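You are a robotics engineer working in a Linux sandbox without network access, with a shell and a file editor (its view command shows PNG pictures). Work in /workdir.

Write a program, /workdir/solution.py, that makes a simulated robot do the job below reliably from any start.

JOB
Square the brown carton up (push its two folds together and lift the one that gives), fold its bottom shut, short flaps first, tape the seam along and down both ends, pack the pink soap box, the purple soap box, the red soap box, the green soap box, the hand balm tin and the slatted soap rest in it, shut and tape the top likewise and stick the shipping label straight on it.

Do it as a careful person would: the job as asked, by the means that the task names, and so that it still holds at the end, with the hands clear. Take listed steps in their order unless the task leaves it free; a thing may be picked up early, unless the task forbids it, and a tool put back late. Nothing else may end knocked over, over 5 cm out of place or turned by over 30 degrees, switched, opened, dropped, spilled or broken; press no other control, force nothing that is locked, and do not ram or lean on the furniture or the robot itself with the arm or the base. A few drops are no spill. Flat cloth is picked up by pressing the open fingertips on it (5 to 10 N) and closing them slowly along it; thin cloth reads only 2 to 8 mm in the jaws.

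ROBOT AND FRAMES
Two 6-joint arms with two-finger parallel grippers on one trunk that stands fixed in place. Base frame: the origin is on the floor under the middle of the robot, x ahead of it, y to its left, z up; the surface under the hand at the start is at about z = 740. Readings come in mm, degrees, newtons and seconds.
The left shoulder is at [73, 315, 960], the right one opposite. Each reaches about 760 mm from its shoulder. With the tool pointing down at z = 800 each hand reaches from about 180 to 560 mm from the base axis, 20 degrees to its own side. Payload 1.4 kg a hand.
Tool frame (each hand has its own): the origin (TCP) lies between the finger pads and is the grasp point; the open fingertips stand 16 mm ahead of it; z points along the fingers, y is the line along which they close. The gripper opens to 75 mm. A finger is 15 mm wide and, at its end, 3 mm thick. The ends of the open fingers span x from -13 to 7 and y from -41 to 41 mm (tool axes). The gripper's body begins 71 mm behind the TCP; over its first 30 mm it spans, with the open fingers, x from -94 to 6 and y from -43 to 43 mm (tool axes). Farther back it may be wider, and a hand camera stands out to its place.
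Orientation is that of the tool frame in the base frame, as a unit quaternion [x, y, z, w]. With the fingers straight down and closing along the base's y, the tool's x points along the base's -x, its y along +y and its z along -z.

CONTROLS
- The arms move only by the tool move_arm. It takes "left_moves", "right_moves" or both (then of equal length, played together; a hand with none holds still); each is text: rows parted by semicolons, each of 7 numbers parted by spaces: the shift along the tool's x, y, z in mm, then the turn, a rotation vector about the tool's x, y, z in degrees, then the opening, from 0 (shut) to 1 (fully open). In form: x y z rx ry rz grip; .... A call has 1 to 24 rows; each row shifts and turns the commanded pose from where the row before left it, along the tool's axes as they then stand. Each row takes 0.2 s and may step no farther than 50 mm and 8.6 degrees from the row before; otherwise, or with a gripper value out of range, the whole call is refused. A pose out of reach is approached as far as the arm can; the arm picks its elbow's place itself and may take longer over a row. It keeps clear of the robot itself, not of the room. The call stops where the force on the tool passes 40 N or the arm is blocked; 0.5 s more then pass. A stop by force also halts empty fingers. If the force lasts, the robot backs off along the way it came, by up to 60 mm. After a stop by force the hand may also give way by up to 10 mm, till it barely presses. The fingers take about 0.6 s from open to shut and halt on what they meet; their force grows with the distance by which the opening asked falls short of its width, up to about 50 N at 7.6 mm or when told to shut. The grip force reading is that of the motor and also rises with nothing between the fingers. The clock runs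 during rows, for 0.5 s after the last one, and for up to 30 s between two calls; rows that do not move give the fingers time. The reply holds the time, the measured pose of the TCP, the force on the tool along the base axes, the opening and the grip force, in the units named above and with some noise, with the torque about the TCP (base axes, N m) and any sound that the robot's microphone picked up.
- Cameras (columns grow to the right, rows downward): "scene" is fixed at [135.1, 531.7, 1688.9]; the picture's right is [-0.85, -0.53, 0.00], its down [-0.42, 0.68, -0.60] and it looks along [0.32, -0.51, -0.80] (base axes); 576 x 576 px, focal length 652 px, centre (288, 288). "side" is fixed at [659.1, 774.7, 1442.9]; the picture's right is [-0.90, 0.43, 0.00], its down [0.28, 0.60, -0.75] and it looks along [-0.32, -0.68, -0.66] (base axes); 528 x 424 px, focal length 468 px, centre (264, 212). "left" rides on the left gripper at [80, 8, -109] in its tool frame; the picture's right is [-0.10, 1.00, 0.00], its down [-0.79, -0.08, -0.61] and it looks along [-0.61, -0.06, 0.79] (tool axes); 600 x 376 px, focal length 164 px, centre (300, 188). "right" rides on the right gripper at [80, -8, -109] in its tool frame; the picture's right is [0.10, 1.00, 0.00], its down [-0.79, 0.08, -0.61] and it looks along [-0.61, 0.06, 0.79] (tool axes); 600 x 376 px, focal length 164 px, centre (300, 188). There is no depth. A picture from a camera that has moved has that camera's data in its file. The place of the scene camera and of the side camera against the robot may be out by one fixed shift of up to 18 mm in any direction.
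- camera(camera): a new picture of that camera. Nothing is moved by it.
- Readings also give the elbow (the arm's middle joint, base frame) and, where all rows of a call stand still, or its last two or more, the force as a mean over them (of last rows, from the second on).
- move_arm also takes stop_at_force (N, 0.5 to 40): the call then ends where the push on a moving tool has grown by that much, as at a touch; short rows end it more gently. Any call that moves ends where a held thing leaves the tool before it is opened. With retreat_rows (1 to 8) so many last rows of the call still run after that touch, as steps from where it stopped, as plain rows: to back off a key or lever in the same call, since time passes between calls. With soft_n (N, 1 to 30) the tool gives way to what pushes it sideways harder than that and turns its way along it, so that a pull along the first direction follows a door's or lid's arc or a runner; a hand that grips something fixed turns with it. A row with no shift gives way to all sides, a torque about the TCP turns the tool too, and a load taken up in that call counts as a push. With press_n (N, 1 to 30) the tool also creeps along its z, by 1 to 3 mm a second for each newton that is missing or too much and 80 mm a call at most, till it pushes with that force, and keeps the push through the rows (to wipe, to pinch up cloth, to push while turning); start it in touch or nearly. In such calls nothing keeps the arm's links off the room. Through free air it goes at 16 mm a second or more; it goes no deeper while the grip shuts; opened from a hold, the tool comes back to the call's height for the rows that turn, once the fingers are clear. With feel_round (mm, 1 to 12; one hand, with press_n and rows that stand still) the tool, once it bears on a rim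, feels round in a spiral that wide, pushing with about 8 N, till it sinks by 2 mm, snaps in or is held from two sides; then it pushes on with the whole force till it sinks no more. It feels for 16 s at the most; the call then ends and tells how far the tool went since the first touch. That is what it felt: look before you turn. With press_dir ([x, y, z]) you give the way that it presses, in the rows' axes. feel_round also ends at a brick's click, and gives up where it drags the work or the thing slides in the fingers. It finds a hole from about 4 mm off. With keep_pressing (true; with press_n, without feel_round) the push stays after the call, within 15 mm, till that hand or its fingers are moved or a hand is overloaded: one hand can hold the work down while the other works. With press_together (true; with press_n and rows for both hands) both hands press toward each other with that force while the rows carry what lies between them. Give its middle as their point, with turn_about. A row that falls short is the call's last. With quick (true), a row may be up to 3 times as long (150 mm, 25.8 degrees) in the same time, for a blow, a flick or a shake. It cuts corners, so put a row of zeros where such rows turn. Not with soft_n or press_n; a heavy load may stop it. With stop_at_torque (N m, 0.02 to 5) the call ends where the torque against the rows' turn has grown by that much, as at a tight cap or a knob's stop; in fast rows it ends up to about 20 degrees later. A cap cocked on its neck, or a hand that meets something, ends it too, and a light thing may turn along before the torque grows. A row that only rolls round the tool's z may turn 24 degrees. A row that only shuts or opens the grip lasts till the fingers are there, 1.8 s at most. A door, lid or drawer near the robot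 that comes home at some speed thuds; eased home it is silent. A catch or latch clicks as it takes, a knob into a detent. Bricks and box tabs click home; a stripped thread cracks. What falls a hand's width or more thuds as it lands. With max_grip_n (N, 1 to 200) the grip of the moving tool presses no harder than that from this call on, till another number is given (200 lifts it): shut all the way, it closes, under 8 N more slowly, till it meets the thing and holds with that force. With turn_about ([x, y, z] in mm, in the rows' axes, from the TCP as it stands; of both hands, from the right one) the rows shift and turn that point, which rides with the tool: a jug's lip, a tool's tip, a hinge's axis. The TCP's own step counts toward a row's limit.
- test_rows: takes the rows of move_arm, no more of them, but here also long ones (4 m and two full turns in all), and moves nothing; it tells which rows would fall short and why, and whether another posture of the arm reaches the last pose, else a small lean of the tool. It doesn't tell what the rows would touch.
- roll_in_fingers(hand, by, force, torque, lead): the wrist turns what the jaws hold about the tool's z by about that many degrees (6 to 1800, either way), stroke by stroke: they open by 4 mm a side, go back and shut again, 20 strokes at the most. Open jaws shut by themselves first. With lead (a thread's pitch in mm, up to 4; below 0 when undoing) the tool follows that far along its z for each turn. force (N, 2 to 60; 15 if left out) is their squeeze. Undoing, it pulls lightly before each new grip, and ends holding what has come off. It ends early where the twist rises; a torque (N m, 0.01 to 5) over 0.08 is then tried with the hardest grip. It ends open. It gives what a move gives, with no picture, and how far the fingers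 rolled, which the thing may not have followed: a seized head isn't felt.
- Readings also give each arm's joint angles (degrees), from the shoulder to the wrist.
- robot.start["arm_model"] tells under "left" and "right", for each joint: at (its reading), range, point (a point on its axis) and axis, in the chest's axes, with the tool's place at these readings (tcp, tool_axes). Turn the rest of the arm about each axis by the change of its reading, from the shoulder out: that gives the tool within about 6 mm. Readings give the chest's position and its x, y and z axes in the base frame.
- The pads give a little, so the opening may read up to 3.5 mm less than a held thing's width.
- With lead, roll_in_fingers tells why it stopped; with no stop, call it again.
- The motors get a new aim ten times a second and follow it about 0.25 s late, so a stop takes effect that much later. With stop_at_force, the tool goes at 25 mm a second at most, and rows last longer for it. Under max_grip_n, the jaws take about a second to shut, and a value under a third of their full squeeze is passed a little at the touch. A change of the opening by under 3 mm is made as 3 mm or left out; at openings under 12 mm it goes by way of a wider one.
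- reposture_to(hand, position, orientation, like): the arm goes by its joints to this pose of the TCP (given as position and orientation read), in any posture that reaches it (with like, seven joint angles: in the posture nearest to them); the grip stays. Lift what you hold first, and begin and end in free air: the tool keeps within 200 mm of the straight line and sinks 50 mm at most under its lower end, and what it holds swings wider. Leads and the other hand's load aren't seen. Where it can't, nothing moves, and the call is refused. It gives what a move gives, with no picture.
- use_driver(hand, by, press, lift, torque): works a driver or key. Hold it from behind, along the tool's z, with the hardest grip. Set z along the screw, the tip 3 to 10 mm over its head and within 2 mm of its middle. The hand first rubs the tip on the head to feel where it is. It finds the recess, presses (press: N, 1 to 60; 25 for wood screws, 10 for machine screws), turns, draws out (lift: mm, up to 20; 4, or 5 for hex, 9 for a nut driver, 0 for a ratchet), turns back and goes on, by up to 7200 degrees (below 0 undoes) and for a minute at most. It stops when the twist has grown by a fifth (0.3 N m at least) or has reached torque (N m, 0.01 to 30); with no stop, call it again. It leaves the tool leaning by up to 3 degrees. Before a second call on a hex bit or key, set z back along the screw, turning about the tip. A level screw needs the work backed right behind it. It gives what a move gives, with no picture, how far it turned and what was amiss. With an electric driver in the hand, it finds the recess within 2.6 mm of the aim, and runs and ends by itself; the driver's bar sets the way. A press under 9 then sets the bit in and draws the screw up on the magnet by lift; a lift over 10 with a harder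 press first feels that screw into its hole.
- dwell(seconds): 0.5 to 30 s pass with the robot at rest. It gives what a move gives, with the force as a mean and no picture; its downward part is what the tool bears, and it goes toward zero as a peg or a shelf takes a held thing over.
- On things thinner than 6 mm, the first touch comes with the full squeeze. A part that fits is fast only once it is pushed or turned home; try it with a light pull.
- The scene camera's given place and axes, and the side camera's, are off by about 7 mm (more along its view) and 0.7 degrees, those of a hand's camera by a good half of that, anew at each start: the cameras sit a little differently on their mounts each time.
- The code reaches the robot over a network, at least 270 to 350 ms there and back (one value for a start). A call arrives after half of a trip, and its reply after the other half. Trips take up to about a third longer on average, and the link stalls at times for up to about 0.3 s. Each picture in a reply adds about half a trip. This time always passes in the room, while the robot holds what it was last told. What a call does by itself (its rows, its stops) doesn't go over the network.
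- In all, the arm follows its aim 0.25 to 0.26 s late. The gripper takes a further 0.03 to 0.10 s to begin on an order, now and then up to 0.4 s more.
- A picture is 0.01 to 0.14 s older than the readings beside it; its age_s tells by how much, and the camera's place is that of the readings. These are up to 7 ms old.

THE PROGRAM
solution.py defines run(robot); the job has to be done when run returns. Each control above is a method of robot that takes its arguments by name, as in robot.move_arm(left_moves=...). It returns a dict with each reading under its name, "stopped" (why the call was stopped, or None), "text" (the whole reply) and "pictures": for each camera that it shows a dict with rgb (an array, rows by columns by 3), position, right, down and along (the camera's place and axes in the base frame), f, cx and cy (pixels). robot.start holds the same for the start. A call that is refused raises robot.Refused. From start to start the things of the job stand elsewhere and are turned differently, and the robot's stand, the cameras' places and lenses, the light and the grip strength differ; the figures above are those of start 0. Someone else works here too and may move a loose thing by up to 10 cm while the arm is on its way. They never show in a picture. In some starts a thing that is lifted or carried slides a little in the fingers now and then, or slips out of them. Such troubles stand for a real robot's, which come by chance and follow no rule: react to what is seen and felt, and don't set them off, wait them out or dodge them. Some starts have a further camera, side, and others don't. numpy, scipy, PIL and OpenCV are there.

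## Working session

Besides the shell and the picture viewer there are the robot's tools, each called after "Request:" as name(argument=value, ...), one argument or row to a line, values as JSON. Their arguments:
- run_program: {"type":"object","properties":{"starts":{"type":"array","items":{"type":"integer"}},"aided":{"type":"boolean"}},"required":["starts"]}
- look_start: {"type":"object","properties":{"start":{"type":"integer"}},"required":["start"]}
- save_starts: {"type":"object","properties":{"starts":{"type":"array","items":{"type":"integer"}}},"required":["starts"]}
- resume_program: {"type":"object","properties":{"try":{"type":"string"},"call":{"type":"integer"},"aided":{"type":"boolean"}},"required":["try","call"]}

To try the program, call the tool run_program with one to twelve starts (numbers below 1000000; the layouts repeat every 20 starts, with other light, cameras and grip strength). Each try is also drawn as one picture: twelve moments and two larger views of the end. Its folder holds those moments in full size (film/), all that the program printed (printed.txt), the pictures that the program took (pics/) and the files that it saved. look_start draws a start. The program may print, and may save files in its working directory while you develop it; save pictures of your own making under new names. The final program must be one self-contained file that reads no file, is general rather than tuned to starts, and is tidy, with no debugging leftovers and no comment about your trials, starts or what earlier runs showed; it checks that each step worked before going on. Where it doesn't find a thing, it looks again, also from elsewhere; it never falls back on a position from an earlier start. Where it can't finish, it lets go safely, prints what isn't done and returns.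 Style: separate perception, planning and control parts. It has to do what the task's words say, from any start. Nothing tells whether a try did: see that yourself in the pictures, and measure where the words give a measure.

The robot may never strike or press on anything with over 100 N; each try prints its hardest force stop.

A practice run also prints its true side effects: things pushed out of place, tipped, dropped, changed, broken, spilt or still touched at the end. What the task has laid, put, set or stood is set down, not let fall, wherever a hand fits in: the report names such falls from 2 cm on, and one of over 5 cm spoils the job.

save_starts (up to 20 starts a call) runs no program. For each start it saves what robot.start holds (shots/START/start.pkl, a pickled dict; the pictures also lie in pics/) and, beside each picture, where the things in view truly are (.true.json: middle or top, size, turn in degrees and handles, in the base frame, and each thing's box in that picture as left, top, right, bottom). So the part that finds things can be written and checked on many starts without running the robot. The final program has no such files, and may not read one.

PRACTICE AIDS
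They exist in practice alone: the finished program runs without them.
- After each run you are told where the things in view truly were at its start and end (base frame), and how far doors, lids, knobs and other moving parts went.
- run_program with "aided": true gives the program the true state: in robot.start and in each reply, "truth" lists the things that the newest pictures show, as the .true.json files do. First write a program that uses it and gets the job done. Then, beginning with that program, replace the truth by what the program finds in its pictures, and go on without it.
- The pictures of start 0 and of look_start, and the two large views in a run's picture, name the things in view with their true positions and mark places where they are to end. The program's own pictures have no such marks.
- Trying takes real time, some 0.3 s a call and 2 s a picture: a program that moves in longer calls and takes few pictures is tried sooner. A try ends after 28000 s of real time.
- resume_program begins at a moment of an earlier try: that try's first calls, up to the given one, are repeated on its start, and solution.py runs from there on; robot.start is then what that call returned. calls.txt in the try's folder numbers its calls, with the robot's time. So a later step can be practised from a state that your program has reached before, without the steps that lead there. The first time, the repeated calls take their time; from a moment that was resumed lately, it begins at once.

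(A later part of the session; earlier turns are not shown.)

```bash
cd /workdir && ls && wc -l src/* && cat mk
```

```text
__pycache__
base.py
dev
dr
dry.py
exp.py
exp0.py
kin.py
lg
lib1.py
mk
old
pics
rs
runs
sh
shots
solution.py
src
start0
tmp
tools.py
   106 src/a_geometry.py
   156 src/b_arm.py
   200 src/c_things.py
   270 src/d_vision.py
   141 src/e_find.py
    54 src/f_plan.py
   414 src/g_poses.py
   117 src/h_arms.py
   150 src/i_cell.py
   315 src/j_steps.py
   291 src/k_steps.py
    90 src/m_run.py
   121 src/y_dev.py
  2425 total
#!/bin/bash
# ./mk [python line]: dev build;  ./mk final: the program alone
cd /workdir
if [ "$1" = final ]; then cat src/[a-x]_*.py | grep -v '#DEV' > solution.py; else (cat src/[a-x]_*.py src/y_dev.py; echo "$1") > solution.py; fi
python3 -m py_compile solution.py
```

```bash
cd /workdir && cat src/a_geometry.py src/b_arm.py src/c_things.py
```

```text
import contextlib
import copy
import functools
import itertools
import math

import cv2
import numpy as np
from scipy.spatial.distance import cdist
from scipy.spatial.transform import Rotation

# --------------------------------------------------------------------------------------
# Geometry (mm, degrees, newtons; base frame unless said otherwise)
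# --------------------------------------------------------------------------------------
X, Y, Z = np.eye(3)
SIDE = {"left": 1, "right": -1}
HANDS = tuple(SIDE)


def vec(*v):
    return np.array(v, float)


def unit(v):
    return np.asarray(v, float) / np.linalg.norm(v)


def sin(deg):
    return math.sin(math.radians(deg))


def cos(deg):
    return math.cos(math.radians(deg))


def wrap(deg, period=360.0):
    return (deg + period / 2) % period - period / 2


def rot(axis, deg):
    """The turn about a unit axis."""
    return cv2.Rodrigues(axis * math.radians(deg))[0]


def rotvec(R):
    return np.degrees(Rotation.from_matrix(R).as_rotvec())


def from_rotvec(v):
    return cv2.Rodrigues(np.radians(np.asarray(v, float)))[0]


def heading(v):
    return math.degrees(math.atan2(v[1], v[0]))


def cross_matrix(v):
    return np.array([[0, -v[2], v[1]], [v[2], 0, -v[0]], [-v[1], v[0], 0]], float)


DOWN = np.diag([-1.0, 1.0, -1.0])


class Pose:
    """A rigid placement. pose @ other chains two of them, pose(x, y, z) places a point."""

    def __init__(self, p=(0, 0, 0), R=None):
        self.p = np.array(p, float)
        self.R = np.eye(3) if R is None else np.array(R, float)

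    def __matmul__(self, other):
        return Pose(self.p + self.R @ other.p, self.R @ other.R)

    def __call__(self, *point):
        return self.apply(vec(*point))

    def apply(self, points):
        return np.asarray(points, float) @ self.R.T + self.p

    def inv(self):
        return Pose(-self.R.T @ self.p, self.R.T)

    def shifted(self, by):
        return Pose(self.p + by, self.R)

    def turned(self, R, about):
        return Pose(about + R @ (self.p - about), R @ self.R)

    def toward(self, other, part):
        turn = from_rotvec(rotvec(self.R.T @ other.R) * part)
        return Pose(self.p + (other.p - self.p) * part, self.R @ turn)

    @property
    def yaw(self):
        return heading(self.R[:, 0])


def upright(p, yaw):
    return Pose(p, rot(Z, yaw))


def apart(a, b, reach=150.0):
    """About how far a point within reach of the origin moves between two poses."""
    return np.linalg.norm(a.p - b.p) + reach * math.radians(np.linalg.norm(rotvec(a.R.T @ b.R)))


# --------------------------------------------------------------------------------------
# The arms' build
# --------------------------------------------------------------------------------------
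SHOULDER_OUT, UPPER_ARM, FOREARM, FOREARM_RISE, WRIST_LINK = 20.0, 264.0, 245.0, 60.0, 74.0
TCP_FROM_WRIST = vec(44, 0, 166)
HAND_MASS_CENTRE = vec(-40, 0, -100)
FINGERTIP = 16.0
FULL_OPENING = 75.0
# azimuth, shoulder, elbow, wrist pitch, wrist swing, roll
JOINT_LOW = vec(-140, -88, 2, -86, -88, -118)
JOINT_HIGH = vec(140, 118, 175, 86, 88, 118)
JOINT_STIFFNESS = vec(300, 300, 300, 15, 14, 11)  # N m per radian
WRIST_SAG = vec(0, 0, 0, 0.0037, 0.0037, 0)  # degrees per mm of the hand's lever
TOOL_AT_ZERO = np.array([[0, 0, 1], [0, 1, 0], [-1, 0, 0]], float)


def other(hand):
    return HANDS[1 - HANDS.index(hand)]


def arm_base(hand):
    return vec(60, 300 * SIDE[hand], 960)


def joints_for(hand, pose, longer=0.0):
    """The joint angles that give this tool pose, or None beyond the arm's length."""
    wrist = pose.apply(-TCP_FROM_WRIST) - arm_base(hand)
    azimuth = heading(wrist)
    R = rot(Z, -azimuth) @ pose.R
    swing = np.degrees(np.arcsin(max(-1, min(1, R[1, 2]))))
    pitch = heading((R[0, 2], -R[2, 2]))
    out = math.hypot(*wrist[:2]) - SHOULDER_OUT - longer - WRIST_LINK * cos(pitch)
    up = wrist[2] + WRIST_LINK * sin(pitch)
    fore, span = math.hypot(FOREARM, FOREARM_RISE), math.hypot(out, up)
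    if not 40 < span < UPPER_ARM + fore - 3:
        return None
    bend = math.acos((UPPER_ARM ** 2 + span ** 2 - fore ** 2) / (2 * UPPER_ARM * span))
    upper = heading((out, up)) + math.degrees(bend)
    lower = heading((out - UPPER_ARM * cos(upper), up - UPPER_ARM * sin(upper)))
    lower -= heading((FOREARM, FOREARM_RISE))
    roll = heading(((rot(Y, pitch) @ rot(Z, swing) @ TOOL_AT_ZERO).T @ R)[:, 0])
    return vec(azimuth, 90 - upper, upper - lower, pitch + lower, swing, roll)


def arm_chain(hand, q, longer=0.0):
    """The tool pose, and a point and the direction of each joint's axis."""
    p, R = arm_base(hand), np.eye(3)
    links = (((0, 0, 0), Z, q[0]), ((SHOULDER_OUT + longer, 0, 0), Y, q[1] - 90), ((UPPER_ARM, 0, 0), Y, q[2]),
             ((FOREARM, 0, FOREARM_RISE), Y, q[3]), ((WRIST_LINK, 0, 0), Z, q[4]), ((0, 0, 0), X, q[5]))
    points, axes = np.empty((2, 6, 3))
    for i, (offset, axis, angle) in enumerate(links):
        p, R = p + R @ offset, R @ rot(axis, angle)
        points[i], axes[i] = p, R @ axis
    R = R @ TOOL_AT_ZERO
    return Pose(p + R @ TCP_FROM_WRIST, R), points, axes


def joint_torques(points, axes, force, at):
    """The torque (N mm) that a force at a point puts on each joint."""
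    return ((at - points) @ cross_matrix(force) * axes).sum(axis=1)


class Arm:
    """An arm as it truly stands. Its readings are off by small errors that calibration finds:
    six joint offsets, the tool's shift in a middling pose, the base's tilt, the length, the camera's mount."""

    SPREAD = vec(0.3, 0.4, 0.4, 2.2, 2.2, 2.8, 2.5, 2.5, 5, 0.3, 0.3, 1, 3.5, 3.5, 8, 0.3, 0.3, 0.3)

    def __init__(self, hand, given_mount, errors=None):
        self.hand, self.given_mount = hand, given_mount
        self.errors = np.zeros(len(self.SPREAD)) if errors is None else errors
        side = SIDE[hand]
        usual = vec(0, 0.45, 0, 0, 0, 0, 0.5, -1.5 * side, -3.8, 0.2 * side, -0.5, -2.5, 0, 0, 0, 0, 0, 0)
        self.offsets, shift, tilt, (self.longer,), mount = np.split(usual + self.errors, (6, 9, 11, 12))
        self.mount = given_mount @ Pose(mount[:3], from_rotvec(mount[3:]))
        middling = Pose((380, 300 * side, 850), DOWN)
        drift = arm_chain(hand, joints_for(hand, middling) + self.offsets)[0].p - middling.p
        self.stand = Pose(shift - drift).turned(from_rotvec((*tilt, 0)), arm_base(hand))
        self.unstand = self.stand.inv()

    def _slack(self, q):
        pose, points, axes = arm_chain(self.hand, q)
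        return self.offsets + WRIST_SAG * joint_torques(points, axes, -Z, pose.apply(HAND_MASS_CENTRE))

    def at(self, q):
        """Where the tool truly is at these joint readings."""
        return self.stand @ arm_chain(self.hand, q + self._slack(q), self.longer)[0]

    def joints(self, pose):
        """The joint readings at which the tool truly has this pose, or None beyond the arm's length."""
        q = joints_for(self.hand, self.unstand @ pose, self.longer)
        return None if q is None else q - self._slack(q)

    def true(self, read):
        q = joints_for(self.hand, read)
        return read if q is None else self.at(q)

    def to_read(self, pose):
        q = self.joints(pose)
        return pose if q is None else arm_chain(self.hand, np.clip(q, JOINT_LOW, JOINT_HIGH))[0]

    def margin(self, pose):
        """Degrees left to the nearest joint stop; below zero where the pose is out of reach."""
        q = self.joints(pose)
        return -99.0 if q is None else min((q - JOINT_LOW).min(), (JOINT_HIGH - q).min())


def under_load(hand, pose, *loads):
    """What to aim at so that the soft arm rests at pose while it exerts loads: (force, point)."""
    q = joints_for(hand, pose)
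    if q is None:
        return pose
    _, points, axes = arm_chain(hand, q)
    torque = sum(joint_torques(points, axes, force, at) for force, at in loads) / 1000
    return arm_chain(hand, q + np.degrees(torque / JOINT_STIFFNESS))[0]


def tip_pose(point, R, tip=(0, 0, FINGERTIP)):
    """The tool pose that puts the middle between the fingertips, or another spot of the tool, at this point."""
    return Pose(point - R @ tip, R)


@functools.cache
def hand_balls(opening):
    """Balls (x, y, z, radius) in the tool frame that cover a hand; the first three cover its camera."""
    balls = [(82, 0, -112, 20), (45, 0, -109, 9), (15, 0, -109, 9), (-44, 0, -120, 33), (-44, 0, -160, 36)]
    balls += [(x, y, -86, 18) for x in (-79, -56, -32, -9) for y in (-28, 0, 28)]
    for side in (1, -1):
        for x, y, z, r in ((2, 1.5, 13, 3), (-7, 1.5, 13, 3), (1, 3, 0, 6), (-11, 3, 0, 6), (-2, 6, -20, 9),
                           (-22, 6, -20, 9), (-5, 11, -44, 13), (-32, 11, -44, 13), (-8, 12, -62, 13),
                           (-45, 12, -62, 13), (-82, 10, -64, 12)):
            balls.append((x, side * (opening / 2 + y), z, r))
    return np.array(balls, float)


def placed(pose, balls):
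    balls = np.reshape(balls, (-1, 4))
    return np.c_[pose.apply(balls[:, :3]), balls[:, 3]]


def arm_balls(hand, pose, opening):
    """Balls in the base frame that cover the hand, the wrist and the forearm."""
    balls = placed(pose, hand_balls(round(opening)))
    q = joints_for(hand, pose)
    if q is None:
        return balls
    _, points, axes = arm_chain(hand, q)
    wrist = [(*(points[4] + 54 * axes[4]), 33), (*points[3], 48), (*points[2], 55)]
    fore = [(*(points[2] + (points[3] - points[2]) * part), 42) for part in (0.25, 0.5, 0.75)]
    return np.vstack([balls, wrist, fore])


def ball_gap(a, b):
    return (cdist(a[:, :3], b[:, :3]) - a[:, None, 3] - b[None, :, 3]).min()


# --------------------------------------------------------------------------------------
# The things of the job
# --------------------------------------------------------------------------------------
TABLE = 740.0
SHEET_LEAN = 32.0


class Solid:
    """A box, or a drum round its z axis. stuff says how it looks; without stuff it only hides and hinders."""

    def __init__(self, pose, size, stuff=None, drum=False):
        self.pose, self.size, self.stuff, self.drum = pose, np.array(size, float), stuff, drum


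class Solids:
    """Several solids, stacked for quick questions."""

    def __init__(self, solids):
        self.R = np.array([s.pose.R for s in solids])
        self.p = np.array([s.pose.p for s in solids])
        self.half = np.array([s.size for s in solids]) / 2
        self.drums = np.array([s.drum for s in solids])

    def gaps(self, balls):
        """The distance from each ball to the nearest solid."""
        local = np.abs((balls[None, :, :3] - self.p[:, None]) @ self.R)
        local[self.drums, :, :2] = np.linalg.norm(local[self.drums, :, :2], axis=2, keepdims=True) * (1, 0)
        beyond = local - self.half[:, None]
        distance = np.linalg.norm(np.maximum(beyond, 0), axis=2) + np.minimum(beyond.max(axis=2), 0)
        return (distance - balls[:, 3]).min(axis=0)

    def gap(self, balls):
        return self.gaps(balls).min()

    def hits(self, origin, rays):
        """How far along each ray (in ray lengths) each solid is met."""
        start = (origin - self.p)[:, None] @ self.R
        ahead = rays[None] @ self.R + 1e-9
        a, b = (-self.half[:, None] - start) / ahead, (self.half[:, None] - start) / ahead
        near, far = np.minimum(a, b).max(axis=2), np.maximum(a, b).min(axis=2)
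        return np.where((near < far) & (near > 0), near, np.inf)


class Room:
    """What stands where: the solids and the pose of each thing, by name."""

    def __init__(self):
        self.poses = {}
        self.solids = {"table": [Solid(Pose((500, 0, TABLE - 50)), (1400, 2400, 100))],
                       "robot": [Solid(Pose((20, 0, 804)), (292, 760, 124)), Solid(Pose((0, 0, 1200)), (60, 60, 700))]
                       + [Solid(Pose(arm_base(hand) - 60 * Z), (110, 110, 120), drum=True) for hand in HANDS]}

    def put(self, name, pose, solids=None):
        self.poses[name] = pose
        self.solids[name] = SHAPES[name](pose) if solids is None else solids

    def remove(self, name):
        self.solids.pop(name, None)

    def without(self, *names):
        return [solid for name, solids in self.solids.items() if name not in names for solid in solids]

    def floor_under(self, point, but):
        """The height of the top of what lies under a point of the bench, within a hand's width."""
        above = vec(*point[:2], TABLE + 100)
        return above[2] - Solids(self.without(but, "robot")).hits(above, -Z[None]).min()

    def obstacles(self, *but):
        return Solids(self.without(*but))


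# The carton's own frame lies in the middle of the squared tube: x across the seam, y along it, z through it.
CARD = 3.5
HALF_WIDTH, HALF_LENGTH, FLAP = 81.7, 111.7, 80.0  # to the middle of the card
LONG_HINGE, SHORT_HINGE = 50.5, 46.5
NEAR, FAR, RIGHT, LEFT = range(4)  # the long flaps at -x and +x, the short ones at -y and +y
OPEN, SHUT = (0, 0, 0, 0), (90, 90, 90, 90)
ON_FLAPS, ON_BOTTOM = LONG_HINGE + FLAP + 0.5, LONG_HINGE + CARD / 2  # height of the middle as it stands
FLAT_SHEAR = 2.0
FOLD_LEFT, FOLD_RIGHT = 110.0, -270.0  # of the flat carton, from the middle of the wall that lies lowest


def carton_solids(middle, upper=OPEN, lower=OPEN, shear=90.0):
    across = vec(sin(shear), -cos(shear), 0) * (HALF_WIDTH - CARD / 2)
    first = -X * (HALF_WIDTH - CARD / 2)
    along = Y * (HALF_LENGTH - CARD / 2)
    walls = ((first, 180), (first + 2 * across, 0), (first + across - along, shear + 180), (first + across + along, shear))
    solids = []
    for i, (centre, facing) in enumerate(walls):
        length, hinge = (2 * HALF_LENGTH, LONG_HINGE) if i < 2 else (2 * HALF_WIDTH, SHORT_HINGE)
        wall = middle @ upright(centre, facing) @ Pose(X * CARD / 2)
        solids.append(Solid(wall, (CARD, length, 2 * hinge), "card"))
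        for end, angle in ((1, upper[i]), (-1, lower[i])):
            flap = wall @ Pose(end * hinge * Z, rot(Y, -end * angle)) @ Pose(end * FLAP / 2 * Z)
            solids.append(Solid(flap, (CARD, length - 9, FLAP), "card"))
    return solids


def lying_carton(place, shear=FLAT_SHEAR):
    """The carton on a long wall, an open end toward the robot; place is under the middle of that wall."""
    return carton_solids(place @ Pose(Z * (HALF_WIDTH + CARD / 2), np.c_[Z, Y, -X]), shear=shear)


class Carton:
    """The standing carton: its place on the table, whether it stands on open flaps, how its upper flaps lie,
    and the angle between its walls."""

    def __init__(self, place, on_flaps, flaps=OPEN):
        self.place, self.on_flaps, self.flaps, self.shear = place, on_flaps, tuple(flaps), 90.0
        self.middle = ON_FLAPS if on_flaps else ON_BOTTOM
        self.long_hinge, self.short_hinge = self.middle + LONG_HINGE, self.middle + SHORT_HINGE
        self.top = self.long_hinge + CARD / 2

    def at(self, place=None, flaps=None, shear=None):
        carton = copy.copy(self)
        carton.place, carton.shear = place or self.place, shear or self.shear
        carton.flaps = self.flaps if flaps is None else tuple(flaps)
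        return carton

    def flap(self, which, angle):
        """An upper flap's frame: origin in the middle of its crease, x out of its outer face, z toward its edge."""
        out, height = (HALF_WIDTH, self.long_hinge) if which in (NEAR, FAR) else (HALF_LENGTH, self.short_hinge)
        return self.place @ upright(height * Z, (180, 0, -90, 90)[which]) @ Pose(out * X, rot(Y, -angle))

    def holds(self, point):
        return all(np.abs(self.place.inv().apply(point)[:2]) < (HALF_WIDTH, HALF_LENGTH))

    def attitude(self):
        return Pose(Z * self.middle)

    def solids(self):
        middle = self.place @ self.attitude() @ Pose(Y * HALF_WIDTH * cos(self.shear))
        return carton_solids(middle, self.flaps, OPEN if self.on_flaps else SHUT, self.shear)


class CartonOnEnd(Carton):
    """The carton halfway turned over: on an end wall, its open flaps pointing along y."""

    def __init__(self, place):
        super().__init__(place, on_flaps=False)
        self.middle = HALF_LENGTH + CARD / 2

    def attitude(self):
        return Pose(Z * self.middle, rot(X, -90) @ rot(Z, 90 - self.shear))


def resting(size, stuff):
    return lambda place: [Solid(place @ Pose(Z * size[2] / 2), size, stuff)]


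# The gun's frame: origin in the handle, x toward the head, z along the roller's axle (up where it lies).
BOARD = 11.0
GUN_HALF, GUN_WEIGHT, GUN_MASS_CENTRE = 29.0, 4.8, vec(124, 10, 0)
ROLL, ROLL_RADIUS = vec(130, 25.5, 0), 53.0
ROLLER, ROLLER_RADIUS = vec(232, -31.5, 0), 14.0
HANDLE_WIDTH = 24.0


def gun_solids(gun):
    return [Solid(gun @ Pose((6.5, 0, 0)), (127, HANDLE_WIDTH, 28), "red"),
            Solid(gun @ Pose(ROLL), (2 * ROLL_RADIUS, 2 * ROLL_RADIUS, 52), "tape", drum=True),
            Solid(gun @ Pose(ROLL + 26 * Z), (74, 74, 3), "red", drum=True),
            Solid(gun @ Pose((215, -24, 0)), (62, 44, 56))]


# The label's frame: origin in its middle, x along it, into the feeder.
LABEL_SIZE, FEEDER_HEIGHT = vec(114, 76, 0.3), 75.0


def feeder_solids(label):
    return [Solid(label, LABEL_SIZE, "white"),
            Solid(label @ Pose((30, 0, -FEEDER_HEIGHT / 2 - 0.5)), (110, 120, FEEDER_HEIGHT), "dark")]


# The goods, in the order of packing. Each one's frame lies under its middle, with x along it.
SOAP, TIN, REST = (82, 54, 31), (49, 49, 24), (90, 52, 19)
GOODS = {"pink soap box": SOAP, "purple soap box": SOAP, "red soap box": SOAP, "green soap box": SOAP,
         "hand balm tin": TIN, "slatted soap rest": REST}


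def tin_solids(place):
    return [Solid(place @ Pose(Z * (TIN[2] - 1)), (47, 47, 2), "white", drum=True),
            Solid(place @ Pose(Z * (TIN[2] / 2 - 1)), (TIN[0], TIN[1], TIN[2] - 2), drum=True)]


def rest_solids(place):
    return [Solid(place @ Pose((x, 0, REST[2] - 2.5)), (10, REST[1], 5), "slats") for x in range(-40, 41, 16)]


def wall_solids(board):
    """The wall that stands beyond the tool board, with more room left at its door, where the elbow swings."""
    return [Solid(Pose((x, board.p[1] - out - 200, 1100)), (800, 400, 1000)) for x, out in ((550, 250), (-250, 200))]


SHAPES = {name: resting(SOAP, name.split()[0]) for name in GOODS if "box" in name}
SHAPES.update({"hand balm tin": tin_solids, "slatted soap rest": rest_solids, "carton": lying_carton,
               "goods board": resting((330, 170, BOARD), "wood"), "tool board": resting((320, 250, BOARD), "wood"),
               "gun": gun_solids, "feeder": feeder_solids})
```

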